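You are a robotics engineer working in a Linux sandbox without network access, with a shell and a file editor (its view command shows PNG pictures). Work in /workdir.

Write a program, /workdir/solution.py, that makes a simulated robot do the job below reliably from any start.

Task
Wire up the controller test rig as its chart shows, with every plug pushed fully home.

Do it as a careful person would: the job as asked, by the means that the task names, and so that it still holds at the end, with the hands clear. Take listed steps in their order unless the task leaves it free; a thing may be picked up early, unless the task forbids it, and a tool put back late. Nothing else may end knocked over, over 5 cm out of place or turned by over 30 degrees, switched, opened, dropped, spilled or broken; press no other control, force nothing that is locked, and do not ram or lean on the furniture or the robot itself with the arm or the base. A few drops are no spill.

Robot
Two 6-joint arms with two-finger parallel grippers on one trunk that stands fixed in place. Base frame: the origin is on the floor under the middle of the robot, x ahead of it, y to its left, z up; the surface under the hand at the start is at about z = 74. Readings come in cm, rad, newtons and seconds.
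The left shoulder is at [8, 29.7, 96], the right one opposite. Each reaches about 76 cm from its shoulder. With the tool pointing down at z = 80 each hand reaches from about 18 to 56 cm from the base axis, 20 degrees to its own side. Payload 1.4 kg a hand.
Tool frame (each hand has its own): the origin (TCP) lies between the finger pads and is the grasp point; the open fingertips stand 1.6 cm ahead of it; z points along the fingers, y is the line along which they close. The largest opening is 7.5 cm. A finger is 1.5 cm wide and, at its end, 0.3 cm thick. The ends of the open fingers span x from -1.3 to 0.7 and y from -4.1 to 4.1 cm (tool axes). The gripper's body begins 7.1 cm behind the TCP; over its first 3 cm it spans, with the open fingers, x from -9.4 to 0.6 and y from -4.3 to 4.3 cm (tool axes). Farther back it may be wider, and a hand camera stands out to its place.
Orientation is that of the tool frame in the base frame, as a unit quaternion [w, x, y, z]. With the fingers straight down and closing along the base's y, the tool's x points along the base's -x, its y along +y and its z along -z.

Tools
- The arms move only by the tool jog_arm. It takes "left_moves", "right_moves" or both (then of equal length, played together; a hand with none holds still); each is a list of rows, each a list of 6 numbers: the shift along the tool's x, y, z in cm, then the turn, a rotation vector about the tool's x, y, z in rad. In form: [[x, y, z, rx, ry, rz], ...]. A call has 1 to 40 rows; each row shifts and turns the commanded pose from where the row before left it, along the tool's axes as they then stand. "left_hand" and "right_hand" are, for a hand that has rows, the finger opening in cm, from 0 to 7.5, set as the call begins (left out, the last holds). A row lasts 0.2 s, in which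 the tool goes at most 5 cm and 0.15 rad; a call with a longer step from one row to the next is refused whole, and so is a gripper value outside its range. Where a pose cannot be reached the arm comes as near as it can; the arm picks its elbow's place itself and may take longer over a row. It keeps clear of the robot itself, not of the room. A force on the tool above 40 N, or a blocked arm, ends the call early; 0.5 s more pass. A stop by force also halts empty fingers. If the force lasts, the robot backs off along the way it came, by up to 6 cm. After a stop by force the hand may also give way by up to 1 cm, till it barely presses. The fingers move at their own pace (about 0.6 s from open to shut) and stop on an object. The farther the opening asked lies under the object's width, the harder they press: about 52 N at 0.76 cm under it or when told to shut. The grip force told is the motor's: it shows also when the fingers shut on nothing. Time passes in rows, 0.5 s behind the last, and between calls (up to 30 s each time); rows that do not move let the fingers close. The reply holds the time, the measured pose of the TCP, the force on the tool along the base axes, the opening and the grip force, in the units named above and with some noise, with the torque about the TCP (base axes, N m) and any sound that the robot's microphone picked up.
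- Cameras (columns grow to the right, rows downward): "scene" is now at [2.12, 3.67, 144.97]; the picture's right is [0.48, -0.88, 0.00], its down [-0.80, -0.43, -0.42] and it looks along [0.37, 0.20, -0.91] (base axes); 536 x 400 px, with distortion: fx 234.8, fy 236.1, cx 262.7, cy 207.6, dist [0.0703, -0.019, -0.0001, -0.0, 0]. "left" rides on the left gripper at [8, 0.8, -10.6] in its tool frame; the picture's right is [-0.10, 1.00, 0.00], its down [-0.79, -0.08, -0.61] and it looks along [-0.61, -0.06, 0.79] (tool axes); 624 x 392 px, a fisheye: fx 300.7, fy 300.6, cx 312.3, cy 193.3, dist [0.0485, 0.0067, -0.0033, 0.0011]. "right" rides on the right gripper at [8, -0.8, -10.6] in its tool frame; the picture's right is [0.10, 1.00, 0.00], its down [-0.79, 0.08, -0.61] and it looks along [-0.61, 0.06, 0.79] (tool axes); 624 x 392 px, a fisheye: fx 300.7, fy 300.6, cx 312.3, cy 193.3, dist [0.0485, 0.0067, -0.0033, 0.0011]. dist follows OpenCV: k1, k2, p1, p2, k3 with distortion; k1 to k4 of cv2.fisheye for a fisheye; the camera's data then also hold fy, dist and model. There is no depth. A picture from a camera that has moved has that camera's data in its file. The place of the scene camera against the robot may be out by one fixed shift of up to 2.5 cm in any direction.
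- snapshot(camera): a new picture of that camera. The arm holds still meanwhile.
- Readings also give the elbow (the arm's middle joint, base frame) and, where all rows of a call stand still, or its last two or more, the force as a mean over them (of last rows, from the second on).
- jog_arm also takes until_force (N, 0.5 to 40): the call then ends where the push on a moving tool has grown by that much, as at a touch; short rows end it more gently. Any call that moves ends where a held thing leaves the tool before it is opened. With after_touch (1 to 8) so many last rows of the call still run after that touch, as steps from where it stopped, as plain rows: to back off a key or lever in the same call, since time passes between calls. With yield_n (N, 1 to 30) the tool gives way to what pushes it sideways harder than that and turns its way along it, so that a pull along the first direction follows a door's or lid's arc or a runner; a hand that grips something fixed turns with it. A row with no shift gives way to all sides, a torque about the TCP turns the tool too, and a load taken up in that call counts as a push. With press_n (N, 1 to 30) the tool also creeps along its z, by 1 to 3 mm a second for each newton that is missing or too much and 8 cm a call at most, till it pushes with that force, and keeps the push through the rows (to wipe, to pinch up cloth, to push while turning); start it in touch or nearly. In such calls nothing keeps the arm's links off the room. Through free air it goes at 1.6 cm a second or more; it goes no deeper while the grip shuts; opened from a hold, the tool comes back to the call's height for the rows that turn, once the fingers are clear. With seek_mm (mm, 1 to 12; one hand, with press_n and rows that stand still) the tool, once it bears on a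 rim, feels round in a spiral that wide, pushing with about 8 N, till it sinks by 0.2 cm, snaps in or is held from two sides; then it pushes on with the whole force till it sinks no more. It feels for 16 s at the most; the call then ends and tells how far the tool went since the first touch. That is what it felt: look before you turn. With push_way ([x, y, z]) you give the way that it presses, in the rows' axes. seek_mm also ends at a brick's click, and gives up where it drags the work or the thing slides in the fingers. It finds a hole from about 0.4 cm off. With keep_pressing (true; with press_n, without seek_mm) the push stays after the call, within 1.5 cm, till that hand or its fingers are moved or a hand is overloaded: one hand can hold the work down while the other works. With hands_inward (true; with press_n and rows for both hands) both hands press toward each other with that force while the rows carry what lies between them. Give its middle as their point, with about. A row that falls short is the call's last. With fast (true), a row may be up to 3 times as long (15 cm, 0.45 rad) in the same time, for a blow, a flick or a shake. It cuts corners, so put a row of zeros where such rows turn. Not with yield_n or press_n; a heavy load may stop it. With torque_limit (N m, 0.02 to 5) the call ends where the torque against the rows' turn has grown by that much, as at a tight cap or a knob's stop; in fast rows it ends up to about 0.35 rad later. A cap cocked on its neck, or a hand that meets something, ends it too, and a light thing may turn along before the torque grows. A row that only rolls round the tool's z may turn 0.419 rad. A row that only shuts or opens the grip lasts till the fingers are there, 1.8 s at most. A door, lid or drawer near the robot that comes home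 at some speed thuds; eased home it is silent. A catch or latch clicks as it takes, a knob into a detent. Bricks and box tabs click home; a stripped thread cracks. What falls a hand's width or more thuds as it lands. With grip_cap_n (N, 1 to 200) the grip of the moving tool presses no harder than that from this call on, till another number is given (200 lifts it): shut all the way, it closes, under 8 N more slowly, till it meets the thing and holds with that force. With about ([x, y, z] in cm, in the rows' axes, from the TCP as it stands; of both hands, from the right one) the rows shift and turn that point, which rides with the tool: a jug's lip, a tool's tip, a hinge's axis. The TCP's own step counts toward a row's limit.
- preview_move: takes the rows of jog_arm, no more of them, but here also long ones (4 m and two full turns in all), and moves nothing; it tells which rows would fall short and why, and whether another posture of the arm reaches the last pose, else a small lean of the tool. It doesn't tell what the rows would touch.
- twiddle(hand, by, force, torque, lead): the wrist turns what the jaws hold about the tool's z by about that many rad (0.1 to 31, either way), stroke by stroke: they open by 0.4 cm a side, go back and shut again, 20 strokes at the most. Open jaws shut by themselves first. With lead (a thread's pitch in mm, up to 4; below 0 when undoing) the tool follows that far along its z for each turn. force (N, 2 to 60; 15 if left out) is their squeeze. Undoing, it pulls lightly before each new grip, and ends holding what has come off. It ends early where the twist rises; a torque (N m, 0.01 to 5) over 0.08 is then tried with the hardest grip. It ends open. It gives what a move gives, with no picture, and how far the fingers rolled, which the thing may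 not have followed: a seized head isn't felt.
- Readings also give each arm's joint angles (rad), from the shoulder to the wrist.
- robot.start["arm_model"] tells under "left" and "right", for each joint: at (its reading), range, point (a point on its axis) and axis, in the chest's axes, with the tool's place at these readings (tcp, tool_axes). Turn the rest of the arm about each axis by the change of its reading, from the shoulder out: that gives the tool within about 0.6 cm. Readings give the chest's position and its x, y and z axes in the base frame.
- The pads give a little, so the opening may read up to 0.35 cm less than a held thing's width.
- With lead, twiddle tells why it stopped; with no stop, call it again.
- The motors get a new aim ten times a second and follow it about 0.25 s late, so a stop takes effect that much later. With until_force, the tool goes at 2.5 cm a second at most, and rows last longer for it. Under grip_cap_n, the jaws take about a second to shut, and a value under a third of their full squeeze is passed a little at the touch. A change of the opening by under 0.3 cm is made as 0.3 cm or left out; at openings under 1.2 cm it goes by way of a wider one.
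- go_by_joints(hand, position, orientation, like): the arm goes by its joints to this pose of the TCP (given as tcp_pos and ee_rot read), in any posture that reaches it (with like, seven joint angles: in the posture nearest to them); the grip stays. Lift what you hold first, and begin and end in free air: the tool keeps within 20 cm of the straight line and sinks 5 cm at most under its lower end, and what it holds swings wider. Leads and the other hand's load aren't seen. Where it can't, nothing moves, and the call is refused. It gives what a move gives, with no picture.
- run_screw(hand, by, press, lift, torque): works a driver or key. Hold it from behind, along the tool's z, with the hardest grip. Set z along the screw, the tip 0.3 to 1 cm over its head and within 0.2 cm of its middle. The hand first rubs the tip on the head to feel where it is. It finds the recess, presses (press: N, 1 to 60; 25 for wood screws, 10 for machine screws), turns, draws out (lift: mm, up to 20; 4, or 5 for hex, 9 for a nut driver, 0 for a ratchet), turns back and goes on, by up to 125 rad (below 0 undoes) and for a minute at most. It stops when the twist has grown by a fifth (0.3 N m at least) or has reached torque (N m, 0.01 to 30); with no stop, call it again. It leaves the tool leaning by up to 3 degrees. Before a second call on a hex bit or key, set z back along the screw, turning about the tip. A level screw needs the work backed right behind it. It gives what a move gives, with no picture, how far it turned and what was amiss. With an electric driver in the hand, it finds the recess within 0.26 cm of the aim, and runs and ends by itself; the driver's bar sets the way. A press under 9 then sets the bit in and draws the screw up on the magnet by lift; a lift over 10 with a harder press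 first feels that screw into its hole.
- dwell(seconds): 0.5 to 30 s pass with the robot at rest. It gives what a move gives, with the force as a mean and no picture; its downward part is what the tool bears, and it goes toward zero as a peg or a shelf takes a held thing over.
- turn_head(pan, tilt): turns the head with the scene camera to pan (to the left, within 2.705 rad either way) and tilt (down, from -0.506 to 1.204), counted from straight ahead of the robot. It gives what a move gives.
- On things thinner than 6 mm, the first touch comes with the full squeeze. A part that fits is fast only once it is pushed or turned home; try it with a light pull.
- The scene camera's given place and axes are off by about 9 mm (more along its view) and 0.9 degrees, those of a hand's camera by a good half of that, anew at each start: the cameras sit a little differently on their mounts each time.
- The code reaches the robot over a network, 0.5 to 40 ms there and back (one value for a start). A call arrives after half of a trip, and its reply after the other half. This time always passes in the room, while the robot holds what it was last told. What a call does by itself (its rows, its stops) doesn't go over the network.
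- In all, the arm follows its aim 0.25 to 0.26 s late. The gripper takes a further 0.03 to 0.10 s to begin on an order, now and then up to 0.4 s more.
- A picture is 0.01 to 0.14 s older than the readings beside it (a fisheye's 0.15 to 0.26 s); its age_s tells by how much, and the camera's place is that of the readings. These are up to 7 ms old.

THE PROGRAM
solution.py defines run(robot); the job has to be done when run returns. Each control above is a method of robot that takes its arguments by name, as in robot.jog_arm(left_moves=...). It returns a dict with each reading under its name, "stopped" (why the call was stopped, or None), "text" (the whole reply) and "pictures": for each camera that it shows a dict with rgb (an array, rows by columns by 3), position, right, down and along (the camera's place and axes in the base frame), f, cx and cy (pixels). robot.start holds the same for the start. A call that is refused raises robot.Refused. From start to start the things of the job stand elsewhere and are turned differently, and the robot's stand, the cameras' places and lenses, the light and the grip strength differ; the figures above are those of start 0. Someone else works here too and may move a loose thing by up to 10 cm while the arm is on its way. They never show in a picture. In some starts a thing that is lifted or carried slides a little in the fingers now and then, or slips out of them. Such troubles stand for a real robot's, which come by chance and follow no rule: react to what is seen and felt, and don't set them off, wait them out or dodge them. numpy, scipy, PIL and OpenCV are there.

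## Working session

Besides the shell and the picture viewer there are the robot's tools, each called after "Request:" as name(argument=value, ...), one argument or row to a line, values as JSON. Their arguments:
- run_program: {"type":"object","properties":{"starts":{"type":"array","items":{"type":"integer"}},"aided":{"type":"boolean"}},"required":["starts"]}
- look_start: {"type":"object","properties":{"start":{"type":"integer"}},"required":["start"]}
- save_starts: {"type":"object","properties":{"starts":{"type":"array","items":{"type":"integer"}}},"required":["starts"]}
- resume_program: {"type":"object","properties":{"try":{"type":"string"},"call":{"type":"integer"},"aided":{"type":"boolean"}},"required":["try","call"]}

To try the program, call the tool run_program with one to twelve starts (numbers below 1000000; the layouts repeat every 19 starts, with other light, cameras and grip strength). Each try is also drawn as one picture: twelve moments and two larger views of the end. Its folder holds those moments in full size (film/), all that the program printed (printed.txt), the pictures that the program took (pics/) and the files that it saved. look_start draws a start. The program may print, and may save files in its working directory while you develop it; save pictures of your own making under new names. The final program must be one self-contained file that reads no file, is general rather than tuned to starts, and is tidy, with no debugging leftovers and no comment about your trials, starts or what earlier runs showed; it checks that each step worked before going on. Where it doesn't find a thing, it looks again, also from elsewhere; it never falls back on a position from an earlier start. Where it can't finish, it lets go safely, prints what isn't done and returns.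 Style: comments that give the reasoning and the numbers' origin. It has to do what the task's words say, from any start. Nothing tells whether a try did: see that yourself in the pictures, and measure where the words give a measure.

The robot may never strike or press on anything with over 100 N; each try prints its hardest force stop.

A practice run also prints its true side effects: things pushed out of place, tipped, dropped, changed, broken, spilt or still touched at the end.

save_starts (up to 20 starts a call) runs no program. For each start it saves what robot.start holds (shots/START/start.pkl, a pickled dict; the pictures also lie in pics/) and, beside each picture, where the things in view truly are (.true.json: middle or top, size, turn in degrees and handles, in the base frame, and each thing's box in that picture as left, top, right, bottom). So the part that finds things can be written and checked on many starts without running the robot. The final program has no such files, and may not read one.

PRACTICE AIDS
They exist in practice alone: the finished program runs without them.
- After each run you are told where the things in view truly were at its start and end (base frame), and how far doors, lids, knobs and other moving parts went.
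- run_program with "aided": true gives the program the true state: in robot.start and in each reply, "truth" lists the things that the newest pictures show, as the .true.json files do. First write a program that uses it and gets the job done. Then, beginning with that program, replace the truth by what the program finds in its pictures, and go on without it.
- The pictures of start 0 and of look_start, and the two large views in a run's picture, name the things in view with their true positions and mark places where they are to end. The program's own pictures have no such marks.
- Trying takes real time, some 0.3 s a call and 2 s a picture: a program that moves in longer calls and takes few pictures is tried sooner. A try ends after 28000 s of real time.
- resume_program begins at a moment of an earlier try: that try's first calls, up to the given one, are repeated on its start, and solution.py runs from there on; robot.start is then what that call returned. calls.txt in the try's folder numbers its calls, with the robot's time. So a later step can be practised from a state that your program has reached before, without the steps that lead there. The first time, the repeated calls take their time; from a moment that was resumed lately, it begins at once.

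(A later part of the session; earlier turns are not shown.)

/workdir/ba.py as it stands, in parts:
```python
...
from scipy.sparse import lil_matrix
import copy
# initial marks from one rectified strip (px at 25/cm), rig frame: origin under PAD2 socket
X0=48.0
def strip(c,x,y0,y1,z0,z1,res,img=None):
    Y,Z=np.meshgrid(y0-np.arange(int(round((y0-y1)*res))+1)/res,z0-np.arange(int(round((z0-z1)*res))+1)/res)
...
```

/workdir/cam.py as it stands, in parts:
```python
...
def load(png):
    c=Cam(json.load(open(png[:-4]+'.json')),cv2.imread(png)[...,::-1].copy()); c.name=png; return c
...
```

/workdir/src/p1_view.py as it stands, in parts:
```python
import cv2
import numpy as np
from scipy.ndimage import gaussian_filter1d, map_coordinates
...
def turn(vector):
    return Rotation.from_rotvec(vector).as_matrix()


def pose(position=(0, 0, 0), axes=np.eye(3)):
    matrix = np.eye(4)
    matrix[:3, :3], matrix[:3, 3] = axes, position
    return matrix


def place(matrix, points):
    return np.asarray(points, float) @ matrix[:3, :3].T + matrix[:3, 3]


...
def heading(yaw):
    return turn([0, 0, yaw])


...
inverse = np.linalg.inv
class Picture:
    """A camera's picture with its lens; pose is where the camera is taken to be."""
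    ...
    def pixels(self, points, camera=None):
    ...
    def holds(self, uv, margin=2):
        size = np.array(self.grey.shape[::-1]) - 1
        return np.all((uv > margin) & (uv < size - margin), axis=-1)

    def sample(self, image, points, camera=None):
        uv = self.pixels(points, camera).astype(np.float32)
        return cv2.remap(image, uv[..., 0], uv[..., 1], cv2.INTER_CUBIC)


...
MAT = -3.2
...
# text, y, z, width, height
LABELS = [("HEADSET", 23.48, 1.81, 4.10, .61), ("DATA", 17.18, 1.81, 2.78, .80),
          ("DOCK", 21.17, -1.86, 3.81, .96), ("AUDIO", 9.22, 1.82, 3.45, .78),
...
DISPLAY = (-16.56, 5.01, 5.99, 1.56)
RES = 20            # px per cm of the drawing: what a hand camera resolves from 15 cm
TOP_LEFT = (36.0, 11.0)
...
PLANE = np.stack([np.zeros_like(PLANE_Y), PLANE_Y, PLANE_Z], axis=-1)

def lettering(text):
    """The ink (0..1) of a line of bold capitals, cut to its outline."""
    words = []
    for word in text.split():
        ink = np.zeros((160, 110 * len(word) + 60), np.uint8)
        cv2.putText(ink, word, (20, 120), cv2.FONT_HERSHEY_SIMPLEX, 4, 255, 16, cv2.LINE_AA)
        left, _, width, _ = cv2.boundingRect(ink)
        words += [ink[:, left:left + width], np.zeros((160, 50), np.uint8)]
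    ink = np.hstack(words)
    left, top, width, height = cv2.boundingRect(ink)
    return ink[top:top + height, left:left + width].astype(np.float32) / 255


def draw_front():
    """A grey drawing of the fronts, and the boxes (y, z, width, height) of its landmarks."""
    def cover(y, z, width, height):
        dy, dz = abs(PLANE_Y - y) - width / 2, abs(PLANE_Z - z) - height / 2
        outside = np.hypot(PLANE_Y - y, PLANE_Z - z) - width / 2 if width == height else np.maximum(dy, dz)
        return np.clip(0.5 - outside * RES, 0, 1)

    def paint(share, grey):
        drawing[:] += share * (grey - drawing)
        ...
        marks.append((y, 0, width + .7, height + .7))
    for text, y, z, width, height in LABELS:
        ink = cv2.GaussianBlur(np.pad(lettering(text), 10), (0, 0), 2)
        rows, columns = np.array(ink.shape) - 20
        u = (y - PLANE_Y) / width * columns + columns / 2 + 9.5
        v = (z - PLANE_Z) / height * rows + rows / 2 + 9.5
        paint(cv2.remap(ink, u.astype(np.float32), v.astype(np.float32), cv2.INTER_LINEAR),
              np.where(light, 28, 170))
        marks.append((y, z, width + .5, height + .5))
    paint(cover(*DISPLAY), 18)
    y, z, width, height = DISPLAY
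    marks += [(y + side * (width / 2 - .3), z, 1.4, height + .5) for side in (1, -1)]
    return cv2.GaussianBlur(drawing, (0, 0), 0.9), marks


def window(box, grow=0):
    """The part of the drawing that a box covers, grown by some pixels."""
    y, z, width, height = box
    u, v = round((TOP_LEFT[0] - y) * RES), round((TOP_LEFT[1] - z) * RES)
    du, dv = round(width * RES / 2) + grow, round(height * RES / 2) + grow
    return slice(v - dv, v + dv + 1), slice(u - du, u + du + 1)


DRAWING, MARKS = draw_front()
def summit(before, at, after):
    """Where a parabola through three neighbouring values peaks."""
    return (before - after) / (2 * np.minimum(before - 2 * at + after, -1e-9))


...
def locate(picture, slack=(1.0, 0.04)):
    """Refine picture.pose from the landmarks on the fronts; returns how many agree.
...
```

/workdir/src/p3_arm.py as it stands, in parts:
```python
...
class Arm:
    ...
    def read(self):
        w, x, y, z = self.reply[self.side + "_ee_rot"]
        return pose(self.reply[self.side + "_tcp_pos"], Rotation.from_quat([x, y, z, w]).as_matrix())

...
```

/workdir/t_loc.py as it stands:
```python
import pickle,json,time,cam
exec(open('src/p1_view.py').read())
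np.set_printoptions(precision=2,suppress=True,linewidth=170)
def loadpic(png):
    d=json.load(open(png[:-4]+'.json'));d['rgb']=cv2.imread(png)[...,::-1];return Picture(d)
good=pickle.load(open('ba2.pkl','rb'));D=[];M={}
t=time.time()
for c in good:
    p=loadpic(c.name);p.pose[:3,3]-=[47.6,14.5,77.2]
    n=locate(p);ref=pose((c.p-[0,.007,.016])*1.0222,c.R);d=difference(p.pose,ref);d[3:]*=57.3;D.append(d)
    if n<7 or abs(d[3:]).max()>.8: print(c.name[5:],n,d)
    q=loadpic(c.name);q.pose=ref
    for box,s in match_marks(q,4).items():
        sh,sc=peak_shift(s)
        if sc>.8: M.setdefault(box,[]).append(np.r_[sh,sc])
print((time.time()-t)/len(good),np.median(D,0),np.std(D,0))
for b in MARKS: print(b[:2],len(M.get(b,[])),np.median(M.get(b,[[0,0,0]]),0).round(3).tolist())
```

Request:
run_program(
  starts=[8],
)

```text
start 8: the program ran to its end; ended at 50 s after 43 calls; force stops 0; side effects: none; picture: runs/005_start8/film.png
truly, at the start (base frame, cm): green lead middle [31.2, 38.5, 74.2]; green audio plug middle [41.0, 45.5, 74.5], turned -77.0 degrees; green audio plug middle [43.1, 36.6, 74.5], turned -77.0 degrees; yellow lead middle [32.1, 26.6, 74.2]; yellow slim data plug middle [43.7, 27.9, 74.5], turned -107.0 degrees; yellow wide data plug middle [41.2, 19.0, 74.5], turned -107.0 degrees; red lead middle [27.3, 8.6, 74.2]; red barrel plug middle [39.1, 9.8, 74.6], turned -107.0 degrees; red barrel plug middle [36.3, 1.0, 74.6], turned -107.0 degrees; blue lead middle [29.2, -9.1, 74.2]; blue video plug middle [39.5, -3.2, 74.6], turned -83.0 degrees; blue video plug middle [40.6, -12.3, 74.6], turned -83.0 degrees; door lever middle [8.9, 52.2, 102.1], turned to -0.0 degrees (shut 0.0, open 40.0); stick module carton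 middle [37.0, -28.6, 75.0], turned -90.0 degrees; battery carton middle [46.0, -28.6, 74.9], turned -90.0 degrees; spares box left side middle [29.0, -37.2, 74.1], turned to 0.0 degrees (shut 90.0, open 0.0)
truly, at the end (base frame, cm): green lead middle [31.2, 38.5, 74.2]; green audio plug middle [41.0, 45.5, 74.5], turned -77.0 degrees; green audio plug middle [43.1, 36.6, 74.5], turned -77.0 degrees; yellow lead middle [32.2, 26.5, 74.3]; yellow slim data plug middle [43.7, 27.9, 74.5], turned -107.0 degrees; yellow wide data plug middle [41.3, 19.0, 74.5], turned -107.0 degrees; red lead middle [27.3, 8.6, 74.2]; red barrel plug middle [39.1, 9.8, 74.6], turned -107.0 degrees; red barrel plug middle [36.3, 1.0, 74.6], turned -107.0 degrees; blue lead middle [29.2, -9.1, 74.2]; blue video plug middle [39.5, -3.2, 74.6], turned -83.0 degrees; blue video plug middle [40.6, -12.3, 74.6], turned -83.0 degrees; stick module carton middle [37.0, -28.6, 75.0], turned -90.0 degrees; spares box left side middle [29.0, -37.2, 74.1], turned to 0.0 degrees (shut 90.0, open 0.0); spares box left back ear middle [37.3, -37.2, 74.1], turned to 0.0 degrees (shut 90.0, open 0.0); battery carton middle [46.0, -28.6, 74.9], turned -90.0 degrees
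truly, parts that move: door lever turns from 0 (shut) to 40 (open) degrees: -0 at the start, -0 to -0 on the way, -0 at the end; spares box left side turns from 90 (shut) to 0 (open) degrees: 0 at the start, 0 to 0 on the way, 0 at the end; spares box left back ear turns from 90 (shut) to 0 (open) degrees: 0 at the start, 0 to 0 on the way, 0 at the end
-0.1 -0.7 -1.9] 18.3
1 -0.1 read-g [-1.    2.   -1.3  -0.03 -0.28  0.47] vis-read [-5.09 -4.25 -0.68 -0.93 -0.48  0.  ] 19 [-1.2  0.1 -0.7] 19.7
1 -0.1 read-g [-0.3   0.6  -0.8  -0.07 -0.38  0.22] vis-read [-4.69 -3.34 -0.83 -0.91 -0.55  0.18] 19 [-0.4  0.2 -1.8] 21.1
1 -0.1 read-g [-0.4   0.5  -0.9  -0.07 -0.38  0.22] vis-read [-4.5  -3.25 -0.58 -0.92 -0.54  0.18] 19 [ 1.1 -0.4  0.3] 22.6
2 0.1 read-g [ 0.5   0.7  -0.4  -0.21 -0.53  0.29]  [-1.5  0.1 -0.3] 24.0
2 0.1 read-g [ 0.6   0.4  -0.1  -0.21 -0.53  0.29]  [-0.7 -0.4 -1.6] 25.3
2 0.1 read-g [ 0.5   0.5   2.2  -0.18 -0.53  0.18]  [ 0.6  0.4 -1.9] 26.6
2 -0.1 read-g [ 0.4   0.4   2.   -0.07 -0.53  0.22]  [ 0.   0.7 -1.3] 28.0
2 -0.1 read-g [ 0.3   0.4   1.7  -0.07 -0.38  0.22]  [ 0.  -0.2  0.8] 29.3
2 -0.1 read-g [-0.3   0.8   0.3   0.04 -0.17  0.25]  [-1.5  0.   0.9] 30.6
0 0.1 read-g [ 0.7   0.9   0.7  -0.1  -0.28  0.33]  [-2.6  0.   1.3] 31.9
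0 0.1 read-g [ 2.6  -0.3   1.4  -0.21 -0.53  0.29]  [-1.6  0.9  0.5] 33.3
0 0.1 read-g [ 3.1   0.5   0.9  -0.03 -0.38  0.47]  [-1.5  0.2  0.2] 34.6
0 -0.1 read-g [ 2.6  -0.4   0.6  -0.07 -0.38  0.22]  [-1.3  0.2  1.3] 35.9
0 -0.1 read-g [ 0.6   0.4  -0.4   0.04 -0.17  0.25]  [ 1.9 -0.3 -0.1] 37.2
0 -0.1 read-g [ 0.1  -0.3  -0.7  -0.03 -0.17  0.11]  [ 1.5 -0.8  1. ] 38.6
above read-g [15.5  -3.7  -1.2   0.38  0.81 -0.84] vis-read [-5.56 -2.09 -1.45 -0.6   0.68  0.1 ] 17 [ 0.9  0.  -0.7] 39.7
stopped in row 16 (left hand): the force on the tool changed by as much as was asked; the commanded pose now lies on the row's line, as far along as the tool got
clock: 43.5
left_tcp_pos: [31.71, 22.64, 75.79]
left_ee_rot: [0.299, 0.005, 0.954, 0.0]
left_ft_force: [-3.2, 0.5, 2.4]
left_wrist_torque: [-0.09, -0.03, 0.0]
left_finger_gap: 1.46
left_grip_force: 0.1
left_joint angles: [0.354, 0.23, 0.0, 2.784, -0.45, 1.766, 0.286]
left_elbow: [13.5, 27.21, 121.7]
right_tcp_pos: [31.65, -25.2, 95.08]
right_ee_rot: [0.215, 0.005, 0.977, -0.003]
right_ft_force: [-0.8, 0.2, -0.3]
righ
touch read-g [ 17.1   -3.6  -22.1    0.17   0.2   -0.55] vis-read [-4.34 -4.14  0.3  -1.02 -0.55  0.02] 17 [-3.2  0.5  2.4] 43.5
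dwell read-g [ 17.1   -3.6  -21.7    0.17   0.2   -0.55] vis-read [-4.36 -4.15  0.3  -1.01 -0.5   0.03] 17 [-1.4 -0.6  0.1] 46.2
zero read-g [ 17.1   -3.6  -21.7    0.17   0.2   -0.55] vis-read [-4.43 -4.13  0.34 -1.01 -0.5   0.02] 17 [-1.2  0.   0.5] 47.4
up3 read-g [17.   -5.   10.    0.28  0.34 -0.87] vis-read [-4.53 -3.28 -0.16 -1.   -0.45  0.21] 18 [ 0.5  0.5 -1.6] 49.8
```

```bash
cd /workdir; cat $(ls -d runs/* | tail -1)/printed.txt
```

```text
arrive read-g [-13.5    4.3   -6.2    0.81   2.12   0.49] vis-read [-16.09  -1.98   7.5   -0.33   1.33   0.21] 20 [-2.5 -0.4  0.6] 4.4
dwell read-g [-5.3   1.7  -4.2   0.12  0.31  0.4 ]  [-1.4  0.3  1.4] 5.5
dwell read-g [-5.2   1.7  -4.2   0.12  0.31  0.4 ]  [-1.8  0.4  1.3] 7.0
dwell read-g [-5.    1.7  -4.1   0.12  0.31  0.4 ]  [-1.2  0.2  1.1] 9.5
dwell read-g [-4.9   1.8  -4.1   0.12  0.2   0.4 ] vis-read [-4.85 -3.98 -0.28 -0.91 -0.53  0.04] 19 [-1.2 -0.2  0.6] 14.1
1 0.1 read-g [-4.6   1.8  -3.6   0.12  0.2   0.4 ] vis-read [-5.01 -3.98 -0.65 -0.89 -0.51  0.03] 19 [-1.8 -0.1 -0.6] 15.5
1 0.1 read-g [-3.2   2.4  -3.    0.08 -0.02  0.51] vis-read [-5.05 -4.02 -0.76 -0.92 -0.45  0.02] 19 [ 0.  -0.1 -1. ] 16.9
1 0.1 read-g [-3.    2.6  -2.8  -0.03 -0.02  0.47] vis-read [-5.13 -4.15 -0.86 -0.92 -0.39 -0.01] 19 [-0.1 -0.7 -1.9] 18.3
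1 -0.1 read-g [-1.    2.   -1.3  -0.03 -0.28  0.47] vis-read [-5.09 -4.25 -0.68 -0.93 -0.48  0.  ] 19 [-1.2  0.1 -0.7] 19.7
1 -0.1 read-g [-0.3   0.6  -0.8  -0.07 -0.38  0.22] vis-read [-4.69 -3.34 -0.83 -0.91 -0.55  0.18] 19 [-0.4  0.2 -1.8] 21.1
1 -0.1 read-g [-0.4   0.5  -0.9  -0.07 -0.38  0.22] vis-read [-4.5  -3.25 -0.58 -0.92 -0.54  0.18] 19 [ 1.1 -0.4  0.3] 22.6
2 0.1 read-g [ 0.5   0.7  -0.4  -0.21 -0.53  0.29]  [-1.5  0.1 -0.3] 24.0
2 0.1 read-g [ 0.6   0.4  -0.1  -0.21 -0.53  0.29]  [-0.7 -0.4 -1.6] 25.3
2 0.1 read-g [ 0.5   0.5   2.2  -0.18 -0.53  0.18]  [ 0.6  0.4 -1.9] 26.6
2 -0.1 read-g [ 0.4   0.4   2.   -0.07 -0.53  0.22]  [ 0.   0.7 -1.3] 28.0
2 -0.1 read-g [ 0.3   0.4   1.7  -0.07 -0.38  0.22]  [ 0.  -0.2  0.8] 29.3
2 -0.1 read-g [-0.3   0.8   0.3   0.04 -0.17  0.25]  [-1.5  0.   0.9] 30.6
0 0.1 read-g [ 0.7   0.9   0.7  -0.1  -0.28  0.33]  [-2.6  0.   1.3] 31.9
0 0.1 read-g [ 2.6  -0.3   1.4  -0.21 -0.53  0.29]  [-1.6  0.9  0.5] 33.3
0 0.1 read-g [ 3.1   0.5   0.9  -0.03 -0.38  0.47]  [-1.5  0.2  0.2] 34.6
0 -0.1 read-g [ 2.6  -0.4   0.6  -0.07 -0.38  0.22]  [-1.3  0.2  1.3] 35.9
0 -0.1 read-g [ 0.6   0.4  -0.4   0.04 -0.17  0.25]  [ 1.9 -0.3 -0.1] 37.2
0 -0.1 read-g [ 0.1  -0.3  -0.7  -0.03 -0.17  0.11]  [ 1.5 -0.8  1. ] 38.6
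above read-g [15.5  -3.7  -1.2   0.38  0.81 -0.84] vis-read [-5.56 -2.09 -1.45 -0.6   0.68  0.1 ] 17 [ 0.9  0.  -0.7] 39.7
stopped in row 16 (left hand): the force on the tool changed by as much as was asked; the commanded pose now lies on the row's line, as far along as the tool got
clock: 43.5
left_tcp_pos: [31.71, 22.64, 75.79]
left_ee_rot: [0.299, 0.005, 0.954, 0.0]
left_ft_force: [-3.2, 0.5, 2.4]
left_wrist_torque: [-0.09, -0.03, 0.0]
left_finger_gap: 1.46
left_grip_force: 0.1
left_joint angles: [0.354, 0.23, 0.0, 2.784, -0.45, 1.766, 0.286]
left_elbow: [13.5, 27.21, 121.7]
right_tcp_pos: [31.65, -25.2, 95.08]
right_ee_rot: [0.215, 0.005, 0.977, -0.003]
right_ft_force: [-0.8, 0.2, -0.3]
righ
touch read-g [ 17.1   -3.6  -22.1    0.17   0.2   -0.55] vis-read [-4.34 -4.14  0.3  -1.02 -0.55  0.02] 17 [-3.2  0.5  2.4] 43.5
dwell read-g [ 17.1   -3.6  -21.7    0.17   0.2   -0.55] vis-read [-4.36 -4.15  0.3  -1.01 -0.5   0.03] 17 [-1.4 -0.6  0.1] 46.2
zero read-g [ 17.1   -3.6  -21.7    0.17   0.2   -0.55] vis-read [-4.43 -4.13  0.34 -1.01 -0.5   0.02] 17 [-1.2  0.   0.5] 47.4
up3 read-g [17.   -5.   10.    0.28  0.34 -0.87] vis-read [-4.53 -3.28 -0.16 -1.   -0.45  0.21] 18 [ 0.5  0.5 -1.6] 49.8
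```

```bash
cd /workdir; python3 - <<'E'
s=open('src/p1_view.py').read()
a=s.index('LABELS = [');b=s.index('RES = 20')
s=s[:a]+'''LABELS = [("HEADSET", 23.47, 1.81, 4.10, .61), ("DATA", 17.18, 1.82, 2.78, .80),
          ("DOCK", 21.16, -1.85, 3.81, .96), ("AUDIO", 9.22, 1.82, 3.45, .78),
          ("PAD", 5.15, 1.81, 2.41, .87), ("PAD", .55, 1.81, 2.41, .87),
          ("2", -1.39, 1.82, .66, .87), ("POWER", -4.57, 1.81, 3.50, .66),
          ("VIDEO", -9.14, 1.82, 3.50, .79), ("SUPPLY", -16.58, 3.31, 4.62, .87),
          ("12", -15.95, 1.83, 1.35, .97), ("V", -17.49, 1.81, .87, 1.02),
          ("IN", -24.92, 1.82, 1.23, 1.05), ("MONITOR", -27.12, -1.85, 4.95, .80)]
DISPLAY = (-16.58, 4.99, 5.99, 1.56)
'''+s[b:]
a=s.index('def lettering');b=s.index('def draw_front')
s=s[:a]+'''def lettering(word):
    """The ink (0..1) of a word in bold capitals, cut to its outline."""
    ink = np.zeros((160, 110 * len(word) + 60), np.uint8)
    cv2.putText(ink, word, (20, 120), cv2.FONT_HERSHEY_SIMPLEX, 4, 255, 16, cv2.LINE_AA)
    left, top, width, height = cv2.boundingRect(ink)
    return ink[top:top + height, left:left + width].astype(np.float32) / 255


'''+s[b:]
s=s.replace("marks.append((y, z, width + .5, height + .5))","marks.append((y, z, width + .4, height + .5))")
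open('src/p1_view.py','w').write(s)
E
python3 t_loc.py | head -3
cat > src/p2_shape.py <<'E'


# ---------------------------------------------------------------- outlines

def section(x, width, height, radius):
    """Points round a rounded rectangle that stands across the x axis."""
    quarter = np.arange(24) // 6
    angle = (quarter + np.arange(24) % 6 / 5) * np.pi / 2
    y = np.where(quarter % 3 == 0, 1, -1) * (width / 2 - radius) + radius * np.cos(angle)
    z = np.where(quarter < 2, 1, -1) * (height / 2 - radius) + radius * np.sin(angle)
    return np.stack([np.full(24, x), y, z], axis=1)


def cone(x0, radius0, x1, radius1):
    return np.vstack([section(x, 2 * r, 2 * r, r) for x, r in ((x0, radius0), (x1, radius1))])


class Kind:
    """A kind of plug. Its frame: x along it, the origin on the shoulder behind the metal tip."""

    def __init__(self, colour, width, height, length, tip, relief=1.02):
        self.colour, self.width, self.height, self.length, self.tip = colour, width, height, length, tip
        self.round = width == height
        radius = width / 2 if self.round else .23
        body = np.vstack([section(x, width, height, radius) for x in (0, -length)])
        end = -length - relief
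        # Body and strain relief are measured; the cord may bend anywhere in a funnel behind them.
        self.parts = [body, cone(-length, .41, end, .27)]
        self.covers = [cone(end + .1, .35, end - 2, .75)]


KINDS = {"audio": Kind("green", 1.05, 1.05, 2.7, 1.5, relief=1.22),
         "slim": Kind("yellow", 1.35, 1.0, 2.75, .7), "wide": Kind("yellow", 1.66, 1.11, 2.76, 1.0),
         "barrel": Kind("red", 1.17, 1.17, 2.7, 1.1), "video": Kind("blue", 2.07, 1.22, 2.76, 1.0)}


def tint(rgb, colour):
    """How strongly each pixel shows a lead's colour; grey things give about 0."""
    r, g, b = np.moveaxis(rgb.astype(np.float32), -1, 0)
    return {"green": g - np.maximum(r, b), "yellow": np.minimum(r, g) - b,
            "red": r - np.maximum(g, b), "blue": b - np.maximum(r, g)}[colour]


def outline(picture, parts, covers, where):
    """Points along the silhouette of convex parts: on the thing, in the picture, and their normals."""
    hulls = []
    for vertices in parts + covers:
        uv = picture.pixels(place(where, vertices))
        order = cv2.convexHull(uv.astype(np.float32), returnPoints=False)[:, 0]
        along = np.roll(uv[order], -1, 0) - uv[order]
        length = np.linalg.norm(along, axis=1) + 1e-9
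        hulls.append((vertices[order], uv[order], along[:, ::-1] * [1, -1] / length[:, None], length))
    found = []
    for k, (vertices, uv, normals, length) in enumerate(hulls[:len(parts)]):
        run = np.r_[0, np.cumsum(length)]
        marks = np.arange(.5, run[-1], max(1.0, run[-1] / 120))
        edge = np.searchsorted(run, marks) - 1
        share = ((marks - run[edge]) / length[edge])[:, None]
        points = vertices[edge] * (1 - share) + np.roll(vertices, -1, 0)[edge] * share
        at = picture.pixels(place(where, points))
        free = picture.holds(at, 4)
        for _, corners, sides, _ in hulls[:k] + hulls[k + 1:]:
            free &= (((at + normals[edge])[:, None] - corners) * sides).sum(2).max(1) > 1.5
        found.append((points[free], at[free], normals[edge][free]))
    return [np.concatenate(column) for column in zip(*found)]


def find_edges(field, at, normals, reach):
    """How far along each normal the field drops most, and by how much."""
    offsets = np.arange(-reach - 2.5, reach + 2.51, .25)
    uv = at[:, None] + normals[:, None] * offsets[:, None]
    profile = map_coordinates(field, [uv[..., 1], uv[..., 0]], order=1, mode="nearest")
    slope = -gaussian_filter1d(profile, 3.2, axis=1, order=1, mode="nearest")
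    row, i = np.arange(len(at)), slope[:, 10:-10].argmax(1) + 10
    before, top, after = slope[row, i - 1], slope[row, i], slope[row, i + 1]
    drop = np.where((top > before) & (top >= after), profile[row, i - 9] - profile[row, i + 9], 0)
    return offsets[i] + .25 * np.clip(summit(before, top, after), -1, 1), drop


def fit_outline(picture, field, parts, covers, prior, slack, reaches=(8, 5, 3, 2, 1.5), least=14):
    """Move a thing from prior till its silhouette lies on the edges of the field.

    slack (cm, rad; in the thing's own axes) says how sure prior is. Returns the
    pose and the share of the silhouette that has an edge within 0.8 px.
    """
    step, share = np.zeros(6), 0.0

    def moved(x):
        return prior @ pose(x[:3], turn(x[3:]))

    for reach in reaches:
        points, at, normals = outline(picture, parts, covers, moved(step))
        if len(points) < 15:
            return prior, 0.0
        offset, drop = find_edges(field, at, normals, reach)
        good = drop > max(least, .25 * np.percentile(drop, 80))
        if good.sum() < 10:
            return prior, 0.0

        def misses(x):
            return (((picture.pixels(place(moved(x), points)) - at) * normals).sum(1) - offset)[good]

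        for _ in range(3):
            miss = misses(step)
            slopes = np.stack([(misses(step + 1e-4 * e) - miss) / 1e-4 for e in np.eye(6)], axis=1)
            # Neighbouring edge points share their errors, so each counts as if 1 px unsure.
            weight = 1 / (1 + (miss / (.08 * reach ** 2 + .25)) ** 2)
            normal = slopes.T @ (slopes * weight[:, None]) + np.diag(1 / np.square(slack))
            step = step - np.linalg.solve(normal, slopes.T @ (weight * miss) + step / np.square(slack))
        share = (abs(misses(step)) < .8).sum() / len(points)
    return moved(step), share


def finger_parts(opening, d=None):
    """The last 2.6 cm of both fingers in the tool frame, and their roots."""
    d = FINGER if d is None else d
    parts, covers = [], []
    for side in (1, -1):
        def level(z, near, far, thick_near, thick_far):
            return [(x, side * (opening / 2 + y), z)
                    for x, y in ((near, 0), (far, 0), (near, thick_near), (far, thick_far))]
        end, middle = level(1.6, .55, d[0], d[1], d[1]), level(-1, .55, d[2], d[3], d[4])
        parts.append(np.array(end + middle))
        covers.append(np.array(level(-.9, .7, d[2], d[3] + .1, d[4] + .1) + level(-4, .7, -6, 3, 3)))
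    return parts, covers


FINGER = np.array([-.65, .3, -2.9, 1.2, .6])
E
cat > lib.py <<'E'
import pickle,json,time,glob,sys,os
for f in sorted(glob.glob('/workdir/src/p*.py')): exec(compile(open(f).read(),f,'exec'))
np.set_printoptions(precision=2,suppress=True,linewidth=170)
def loadpic(png):
    d=json.load(open(png[:-4]+'.json'));d['rgb']=cv2.imread(png)[...,::-1];return Picture(d)
def save(n,rgb): cv2.imwrite(n,np.ascontiguousarray(np.clip(rgb,0,255).astype(np.uint8)[...,::-1]))
def D(d): return np.r_[d[:3]*10,np.degrees(d[3:])]
def zoom(p,centre,pts=(),half=(50,40),s=5,gamma=.8):
    M=np.array([[-s,0,(centre[0]+half[0])*s],[0,-s,(centre[1]+half[1])*s]],float)
    im=cv2.warpAffine((255*(p.rgb/255.)**gamma).astype(np.uint8),M,(2*half[0]*s,2*half[1]*s),flags=cv2.INTER_CUBIC)
    for P,col in pts:
        for q in np.reshape(P,(-1,2)):
            u=M@np.r_[q,1];cv2.circle(im,(int(u[0]*4),int(u[1]*4)),4,col,-1,cv2.LINE_AA,2)
    return im
def grid(ims,cols):
    ims=list(ims);ims+=[ims[0]*0]*(-len(ims)%cols)
    return np.vstack([np.hstack(ims[i:i+cols]) for i in range(0,len(ims),cols)])
E
cat > t_fing.py <<'E'
from lib import *
import lib
items=[]
for d in ['004_start3','004_start13','003_start8']:
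    for h in('left','right'):
        s=pickle.load(open(f'shots/{d.split("start")[1]}/start.pkl','rb'))
        fs=sorted(glob.glob(f'runs/{d}/pics/*{h}.png'));fs=[f for f in fs if int(f.split('/')[-1][:3])<50]
        p=loadpic(fs[0]);p.rgb=np.percentile([loadpic(f).rgb for f in fs],90,axis=0).astype(np.uint8);items.append((p,s,h))
for i in range(19):
    s=pickle.load(open(f'shots/{i}/start.pkl','rb'))
    for h in('left','right'): items.append((Picture(s['pictures'][h]),s,h))
d=FINGER.copy()
for it in range(3):
    obs=[];ims=[];offs=[]
    for p,s,h in items:
        w,x,y,z=s[h+'_ee_rot'];T=pose(s[h+'_tcp_pos'],Rotation.from_quat([x,y,z,w]).as_matrix())
        F=-p.rgb.max(2).astype(np.float32)
        parts,cov=finger_parts(7.5,d)
        best=max((fit_outline(p,F,parts,cov,T@pose([a,b,0]),[1,1,1,.002,.002,.002],(12,8,5,3,2,1.5)) for a in(-.5,.5) for b in (-.5,.5)),key=lambda r:r[1])
        W,q=best;offs.append(np.r_[(inverse(T)@W)[:3,3],q])
        pts,at,n=outline(p,parts,cov,W);ims.append(zoom(p,p.pixels(W[:3,3])+[0,-5],[(at,(255,0,0))],(120,45),2))
        if q>.5: obs.append((p,F,W))
    def f(x):
        r=[]
        for k,(p,F,W) in enumerate(obs):
            parts,cov=finger_parts(7.5,x[:5]);Wk=W@pose(x[5+3*k:8+3*k])
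            if len(f.E)<=k:
                pts,at,n=outline(p,parts,cov,W);e,dr=find_edges(F,at,n,3);g=dr>30;f.E.append((at[g]+n[g]*e[g,None]))
            ds=[]
            for V in parts:
                uv=p.pixels(place(Wk,V));o=cv2.convexHull(uv.astype(np.float32),returnPoints=False)[:,0];al=np.roll(uv[o],-1,0)-uv[o];nn=al[:,::-1]*[1,-1]/np.linalg.norm(al,axis=1)[:,None]
                ds.append(((f.E[k][:,None]-uv[o])*nn).sum(2).max(1))
            r.append(np.min(ds,0))
        return np.concatenate(r+[(x[:5]-FINGER)*[30,3,3,3,3]])
    f.E=[];allobs=obs;obs=obs[:16]
    r=least_squares(f,np.r_[d,np.zeros(3*len(obs))],loss='cauchy',f_scale=.4,max_nfev=10);d=r.x[:5];print(d,np.median(abs(r.fun)))
offs=np.array(offs);print(offs[6::2].T,offs[7::2].T,offs[6::2].mean(0),offs[7::2].mean(0),sep='\n')
save('v/a.png',grid(ims[:24],4))
E
time python3 t_fing.py
```

```text
0.07985631986097856 [ 0.02 -0.    0.04  0.01  0.16  0.  ] [0.04 0.01 0.05 0.03 0.18 0.03]
(23.5, 0) 14 [0.001, -0.004, 0.939]
(17.2, 0) 18 [-0.002, 0.0, 0.907]
[-0.6   0.27 -2.69  0.74  0.6 ] 0.13538474915153334
[-0.58  0.28 -2.66  0.75  0.6 ] 0.1226086107155837
[-0.58  0.28 -2.66  0.74  0.6 ] 0.12279132702676776
[[-0.32  0.15 -0.08 -0.66  0.75 -0.27 -0.47  0.55 -0.14  0.65 -0.32 -0.42 -0.15 -0.25  0.47  0.38  0.3   0.57 -0.32]
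 [-0.63 -0.31  0.1  -0.82  0.06 -0.28  0.04  0.08  0.4   0.15 -0.04 -0.31  0.62 -0.39 -0.04  0.02  0.56  0.34  0.29]
 [-0.55  0.24  0.32  0.05 -0.62  0.04  0.18  0.58 -0.2  -0.89  0.17  0.63 -0.1  -0.19  0.05 -0.26  0.14 -0.29  0.27]
 [ 0.54  0.71  0.77  0.55  0.88  0.67  0.67  0.58  0.6   0.74  0.69  0.76  0.82  0.7   0.66  0.71  0.83  0.84  0.57]]
[[-0.54  0.61 -0.38  0.33 -0.02  0.89  0.3   0.56  0.28 -0.09  0.74  0.37 -0.17 -0.12  0.32  0.53 -0.27  0.23  0.58]
 [-0.2  -0.1   0.57 -0.32 -0.46  0.24 -0.42  0.11 -0.09 -0.52  0.1  -0.3  -0.07  0.14 -0.5  -0.39 -0.37 -0.09 -0.58]
 [-0.09 -0.64  0.27 -1.04  0.54 -0.38  0.46 -0.25 -0.37  1.25 -0.33 -0.48  0.6   0.32 -0.84  0.06 -0.24 -0.1  -0.63]
 [ 0.82  0.78  0.51  0.81  0.94  0.97  0.86  0.95  0.81  0.98  0.85  0.84  0.84  0.82  0.8   0.83  0.76  0.84  0.99]]
[ 0.02 -0.01 -0.02  0.7 ]
[ 0.22 -0.17 -0.1   0.84]
real	0m11.410s
user	0m13.313s
sys	0m0.415s
```

View /workdir/v/a.png

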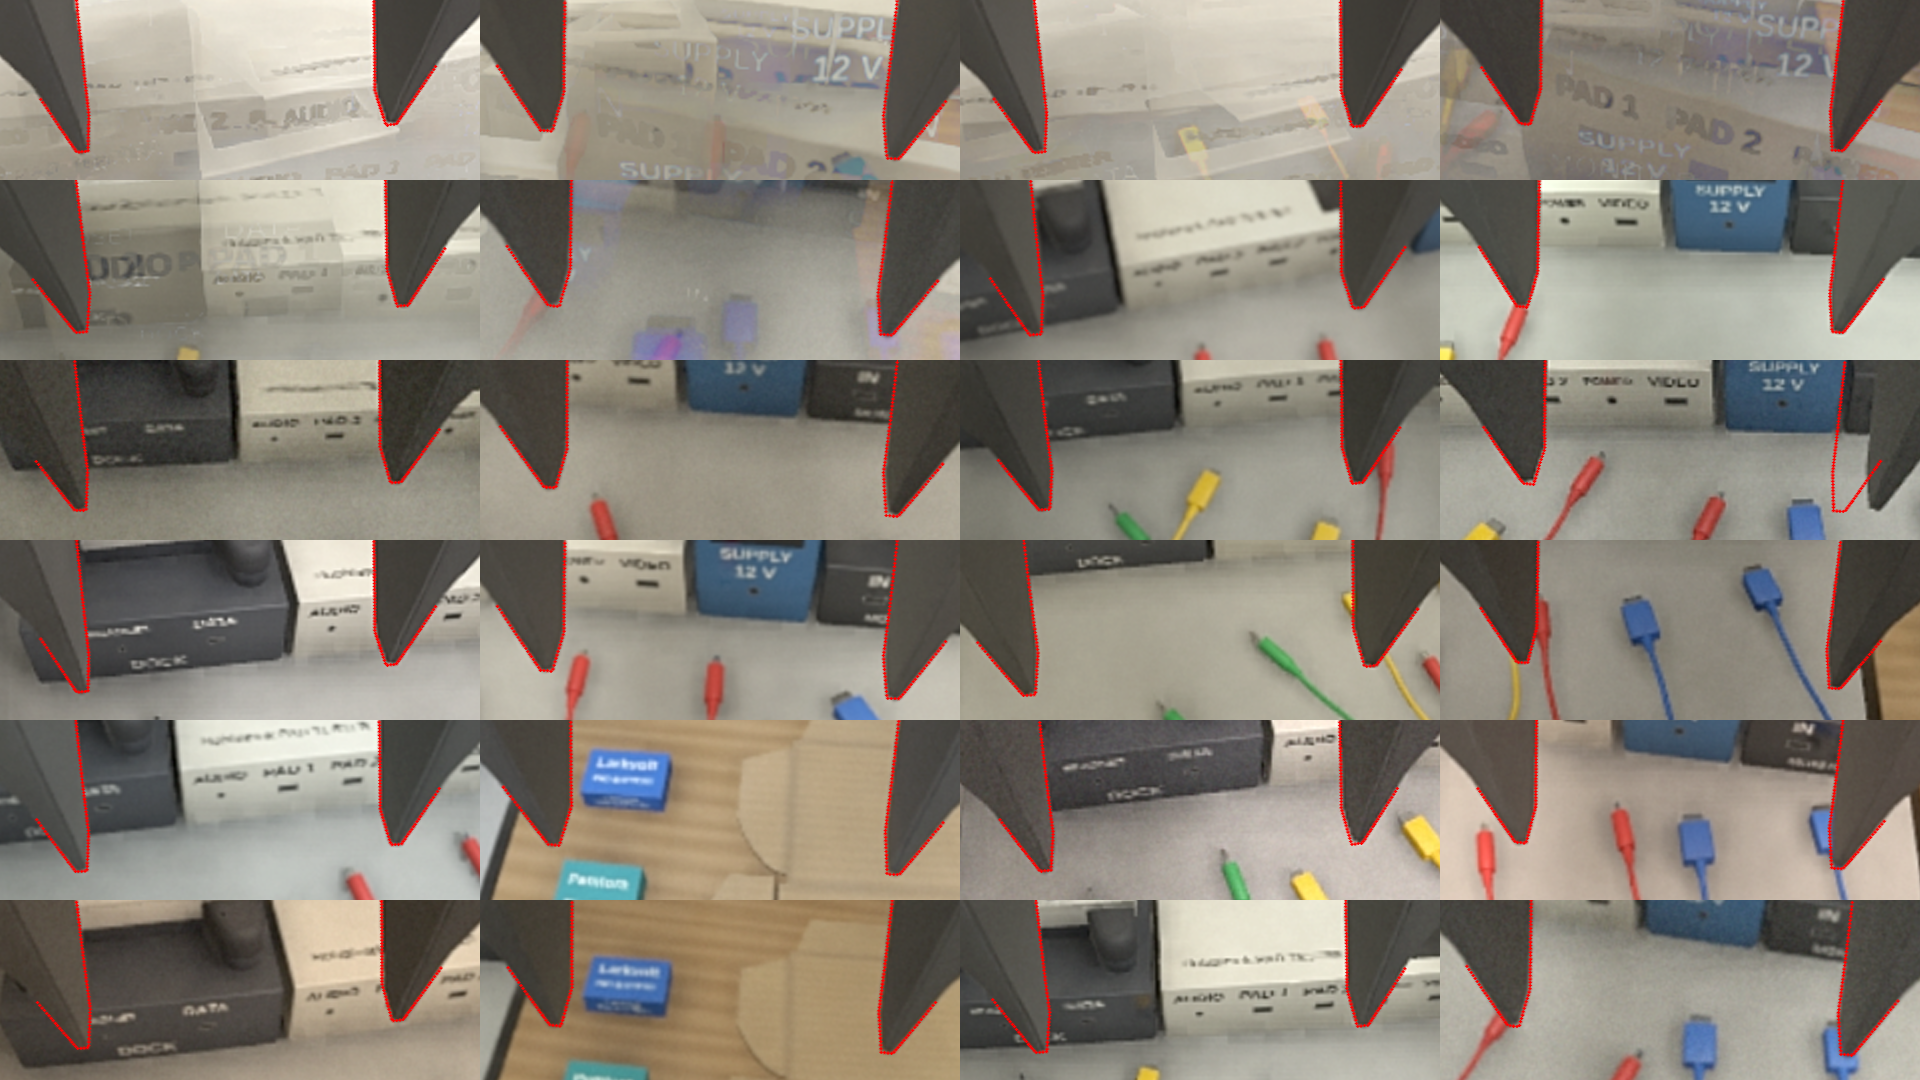

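```bash
cd /workdir; python3 - <<'E'
s=open('src/p2_shape.py').read()
s=s[:s.index('def finger_parts')]+'''# The corner of the fingertips that is lowest when the hand leans forward (tool frame).
CORNER = np.array([.55, 0, 1.6])


def finger_parts(opening):
    """The last 2.6 cm of both wedge-shaped fingers in the tool frame, and their roots."""
    def level(side, z, near, far, thick_near, thick_far):
        return [(x, side * (opening / 2 + y), z)
                for x, y in ((near, 0), (far, 0), (near, thick_near), (far, thick_far))]

    tips = [level(s, 1.6, .55, -.58, .28, .28) + level(s, -1, .55, -2.66, .74, .6) for s in (1, -1)]
    roots = [level(s, -.9, .7, -2.66, .85, .7) + level(s, -4, .7, -6, 3, 3) for s in (1, -1)]
    return list(np.array(tips)), list(np.array(roots))


def find_mount(pictures, mount, opening):
    """Where the camera really sits on the hand, from the open fingertips in its pictures.

    The fingers stay put from picture to picture, so in the brightest of all they
    stand dark against a light ground. Returns the mount and how well it fits.
    """
    picture = copy.copy(pictures[0])
    picture.pose = mount
    dark = -np.max([p.rgb.max(2) for p in pictures], axis=0).astype(np.float32)
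    parts, covers = finger_parts(opening)
    points, _, normals = outline(picture, parts, covers, pose())
    shifts = np.mgrid[-1.6:1.7:.16, -1.3:1.4:.16, -1.6:1.7:.32].reshape(3, -1).T
    at = picture.pixels(points[::3] + shifts[:, None])
    soft = cv2.GaussianBlur(dark, (0, 0), 1.5)
    inner, outer = (map_coordinates(soft, (at + side * normals[::3]).T[::-1], order=1, mode="nearest")
                    for side in (-3, 3))
    start = shifts[np.clip(inner - outer, -60, 60).sum(0).argmax()]
    tool, share = fit_outline(picture, dark, parts, covers, pose(start), [1, 1, 1, .005, .005, .005])
    return inverse(tool) @ mount, share


# ---------------------------------------------------------------- plugs on the mat

TOP_RES = 8         # px per cm of the view from above
TOP_X, TOP_Y = np.meshgrid(-np.arange(34 * TOP_RES) / TOP_RES,
                           40 - np.arange(80 * TOP_RES) / TOP_RES, indexing="ij")
ABOVE = np.stack([TOP_X, TOP_Y, np.full(TOP_X.shape, MAT + .5)], axis=-1)
COLOURS = ("green", "yellow", "red", "blue")


def lead_map(picture, colour):
    """From above: how much (0..1) each spot of the mat shows a lead's colour."""
    rgb = picture.sample(picture.rgb, ABOVE).astype(np.float32)
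    seen = picture.holds(picture.pixels(ABOVE))
    # The mat is grey, so its colour is the camera's cast.
    mat = np.median(rgb[seen], axis=0) + 1 if seen.any() else np.ones(3)
    rgb *= mat.mean() / mat
    saturation = tint(rgb, colour) / (rgb.max(2) + .15 * mat.mean())
    return np.clip((saturation - .1) / .2, 0, 1) * seen


def plug_stencil(kind, yaw):
    """Weights that add up to 1 on a plug with its cord and clear mat around it."""
    ahead, left = -np.mgrid[-4 * TOP_RES:4 * TOP_RES + 1, -4 * TOP_RES:4 * TOP_RES + 1] / TOP_RES
    along = ahead * np.cos(yaw) + left * np.sin(yaw)
    across = abs(left * np.cos(yaw) - ahead * np.sin(yaw))
    body = (abs(along) < 1.3) & (across < kind.width / 2 - .05)
    cord = (along < -1.6) & (along > -3.2) & (across < .2)
    sides = (abs(along) < 1.3) & (abs(across - kind.width / 2 - .6) < .3)
    ahead = (abs(along - 2.4) < .6) & (across < kind.width / 2)
    behind = (abs(along + 2.6) < .6) & (abs(across - .85) < .3)
    return sum(weight * area / area.sum() for weight, area in
               ((.8, body), (.2, cord), (-.35, sides), (-.25, ahead), (-.2, behind))).astype(np.float32)


def fit_lying(picture, kind, guess, reaches=(8, 5, 3, 2, 1.5)):
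    """Fit a plug that lies on the mat; its height and tilt have little freedom."""
    yaw = np.arctan2(guess[1, 0], guess[0, 0])
    prior = pose([*guess[:2, 3], MAT + kind.height / 2], heading(yaw))
    return fit_outline(picture, tint(picture.rgb, kind.colour), kind.parts, kind.covers, prior,
                       [.7, .7, .06, .02, .02, .3], reaches)


def find_plugs(picture, colour):
    """The plugs of one colour on the mat, as (fit, name of kind, pose), best first."""
    shown = lead_map(picture, colour)
    names = [name for name, kind in KINDS.items() if kind.colour == colour]
    yaws = np.radians(np.arange(-180, 180, 12))
    scores = np.array([cv2.filter2D(shown, -1, plug_stencil(KINDS[names[0]], yaw),
                                    borderType=cv2.BORDER_CONSTANT) for yaw in yaws])
    best = scores.max(0)
    found = []
    for _ in range(5):
        v, u = np.unravel_index(best.argmax(), best.shape)
        if best[v, u] < .5:
            break
        middle, yaw = ABOVE[v, u], yaws[scores[:, v, u].argmax()]
        best[np.linalg.norm(ABOVE - middle, axis=-1) < 1.6] = 0
        fits = []
        for name in names:
            for way in (yaw, yaw + np.pi):
                guess = pose(middle, heading(way)) @ pose([1.35, 0, 0])
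                where, share = fit_lying(picture, KINDS[name], guess, (5, 3, 2, 1.5))
                fits.append((share - .1 * (way != yaw), name, where))
        found.append(max(fits, key=lambda fit: fit[0]))
    return sorted((fit for fit in found if fit[0] > .45), key=lambda fit: -fit[0])
'''
open('src/p2_shape.py','w').write(s)
s=open('src/p1_view.py').read()
s=s.replace('import cv2\n','import copy\n\nimport cv2\n',1)
s+='''

def search_front(picture):
    """Locate a picture with no idea where the rig stands; returns how many landmarks agree.

    The tester's white front with its five sockets is looked for on upright planes
    at all distances, a little turned and tilted, since the wrist may be out by 6 degrees.
    """
    coarse = 5
    box = window((0, -.2, 27, 7))
    template = cv2.GaussianBlur(DRAWING, (0, 0), 2.5)[box][::RES // coarse, ::RES // coarse]
    y, z = np.meshgrid(np.arange(50, -50, -1 / coarse), np.arange(9, -9, -1 / coarse))
    plane = np.stack([0 * y, y, z], axis=-1)
    eye = picture.read[:3, 3]
    trials = []
    for distance in np.geomspace(18, 50, 18):
        for yaw in np.radians([-16, -8, 0, 8, 16]):
            for roll in np.radians([-4, 0, 4]):
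                frame = pose([*eye[:2], 77], heading(yaw) @ turn([roll, 0, 0])) @ pose([distance, 0, 0])
                seen = picture.sample(picture.grey, plane, inverse(frame) @ picture.read)
                _, score, _, (u, v) = cv2.minMaxLoc(cv2.matchTemplate(seen, template, cv2.TM_CCOEFF_NORMED))
                trials.append((score, frame @ pose(plane[v, u] - PLANE[box][0, 0])))
    results = []
    for _, frame in sorted(trials, key=lambda trial: -trial[0])[:6]:
        picture.pose = inverse(frame) @ picture.read
        locate(picture, (5.0, .15))
        results.append((locate(picture, (5.0, .15)), picture.pose))
    count, picture.pose = max(results, key=lambda result: result[0])
    return count
'''
open('src/p1_view.py','w').write(s)
E
cat > t_find.py <<'E'
from lib import *
OFF={1:(0,5),6:(0,5),12:(0,10),4:(5,10),5:(0,-5),7:(0,-10)}
for i in range(19):
    s=pickle.load(open(f'shots/{i}/start.pkl','rb'))
    for h in('left','right'):
        p=Picture(s['pictures'][h])
        w,x,y,z=s[h+'_ee_rot'];T=pose(s[h+'_tcp_pos'],Rotation.from_quat([x,y,z,w]).as_matrix())
        m,q=find_mount([p],inverse(T)@p.read,7.5)
        t=time.time();n=search_front(p);t=time.time()-t
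        tr=[t for t in json.load(open(f'shots/{i}/pics/000_{h}.true.json'))['things'] if 'plug' in t['name']]
        o=np.array([47.6,14.5,77.2])+[*OFF.get(i,(0,0)),0]
        out=[]
        if n>=6:
            for col in COLOURS:
                for sh,name,W in find_plugs(p,col):
                    k=KINDS[name];c=place(W,[(k.tip-k.length)/2,0,0])+o
                    b=min(tr,key=lambda t:np.linalg.norm(c-t['centre']))
                    out.append(f"{name[:2]}{'' if name in b['name'] else '!!'} {sh:.1f} {np.linalg.norm(c-b['centre']):.1f} {np.degrees(np.arctan2(W[1,0],W[0,0]))-b['yaw']-90:.0f}")
        print(i,h[0],f'{q:.2f}',n,f'{t:.1f}s',(p.read[:3,3]-p.pose[:3,3]).round(0),len(tr),'|'.join(out))
E
python3 t_find.py
```

```text
0 l 0.54 0 0.9s [70. 19. 80.] 8 
0 r 0.82 0 1.0s [47. -7. 72.] 8 
1 l 0.71 0 1.0s [44. 57. 73.] 8 
1 r 0.81 0 1.0s [44.  1. 73.] 8 
2 l 0.78 0 1.0s [47. 21. 74.] 8 
2 r 0.80 0 1.0s [69. 30. 72.] 8 
3 l 0.53 0 1.0s [43. 24. 75.] 8 
3 r 0.81 0 1.0s [45. -1. 74.] 8 
4 l 0.87 0 1.0s [44. 35. 78.] 8 
4 r 0.94 0 1.0s [50. -5. 74.] 8 
5 l 0.66 0 1.0s [73.  6. 74.] 8 
5 r 0.97 0 1.1s [ 52. -38.  78.] 8 
6 l 0.75 0 1.0s [71. 65. 83.] 8 
6 r 0.83 0 1.0s [47.  5. 72.] 8 
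7 l 0.47 0 1.0s [71. 54. 82.] 8 
7 r 0.95 0 1.1s [ 50. -42.  76.] 8 
8 l 0.61 0 1.0s [70. -1. 72.] 8 
8 r 0.85 0 1.0s [47. -3. 72.] 8 
9 l 0.74 0 1.0s [46. 18. 72.] 8 
9 r 0.98 0 1.1s [ 50. -27.  72.] 8 
10 l 0.69 0 0.9s [42. 55. 72.] 8 
10 r 0.85 0 1.0s [45. -0. 73.] 8 
11 l 0.76 0 1.0s [47. 61. 72.] 8 
11 r 0.84 0 1.0s [45. -7. 74.] 8 
12 l 0.82 0 1.1s [65. 21. 75.] 8 
12 r 0.84 0 1.0s [ 54. -32.  83.] 8 
13 l 0.70 0 1.0s [44. 26. 72.] 8 
13 r 0.81 0 1.0s [45.  8. 72.] 8 
14 l 0.69 0 0.9s [70. 63. 83.] 8 
14 r 0.81 0 1.0s [45. -8. 75.] 8 
15 l 0.71 0 0.9s [43. 52. 75.] 8 
15 r 0.84 0 1.0s [45. -9. 73.] 8 
16 l 0.83 0 1.0s [46. 30. 72.] 8 
16 r 0.76 0 1.0s [45.  1. 73.] 8 
17 l 0.86 0 1.0s [47. 25. 72.] 8 
17 r 0.83 0 1.0s [45. -6. 73.] 8 
18 l 0.50 15 1.1s [49. 15. 78.] 8 au 1.0 0.0 -1|au 1.0 0.0 -0|au 0.6 2.3 -179|au 0.5 2.4 -178|au 0.5 5.9 179|sl 0.9 0.1 1|wi 0.9 0.1 -1|sl 0.5 1.8 168|ba 1.0 0.0 -1|ba 0.9 0.1 -1|ba 0.6 2.2 -170|ba 0.6 2.1 -170|vi 1.0 0.0 1|vi 1.0 0.1 -1
18 r 0.99 0 1.1s [ 52. -41.  76.] 8 
```

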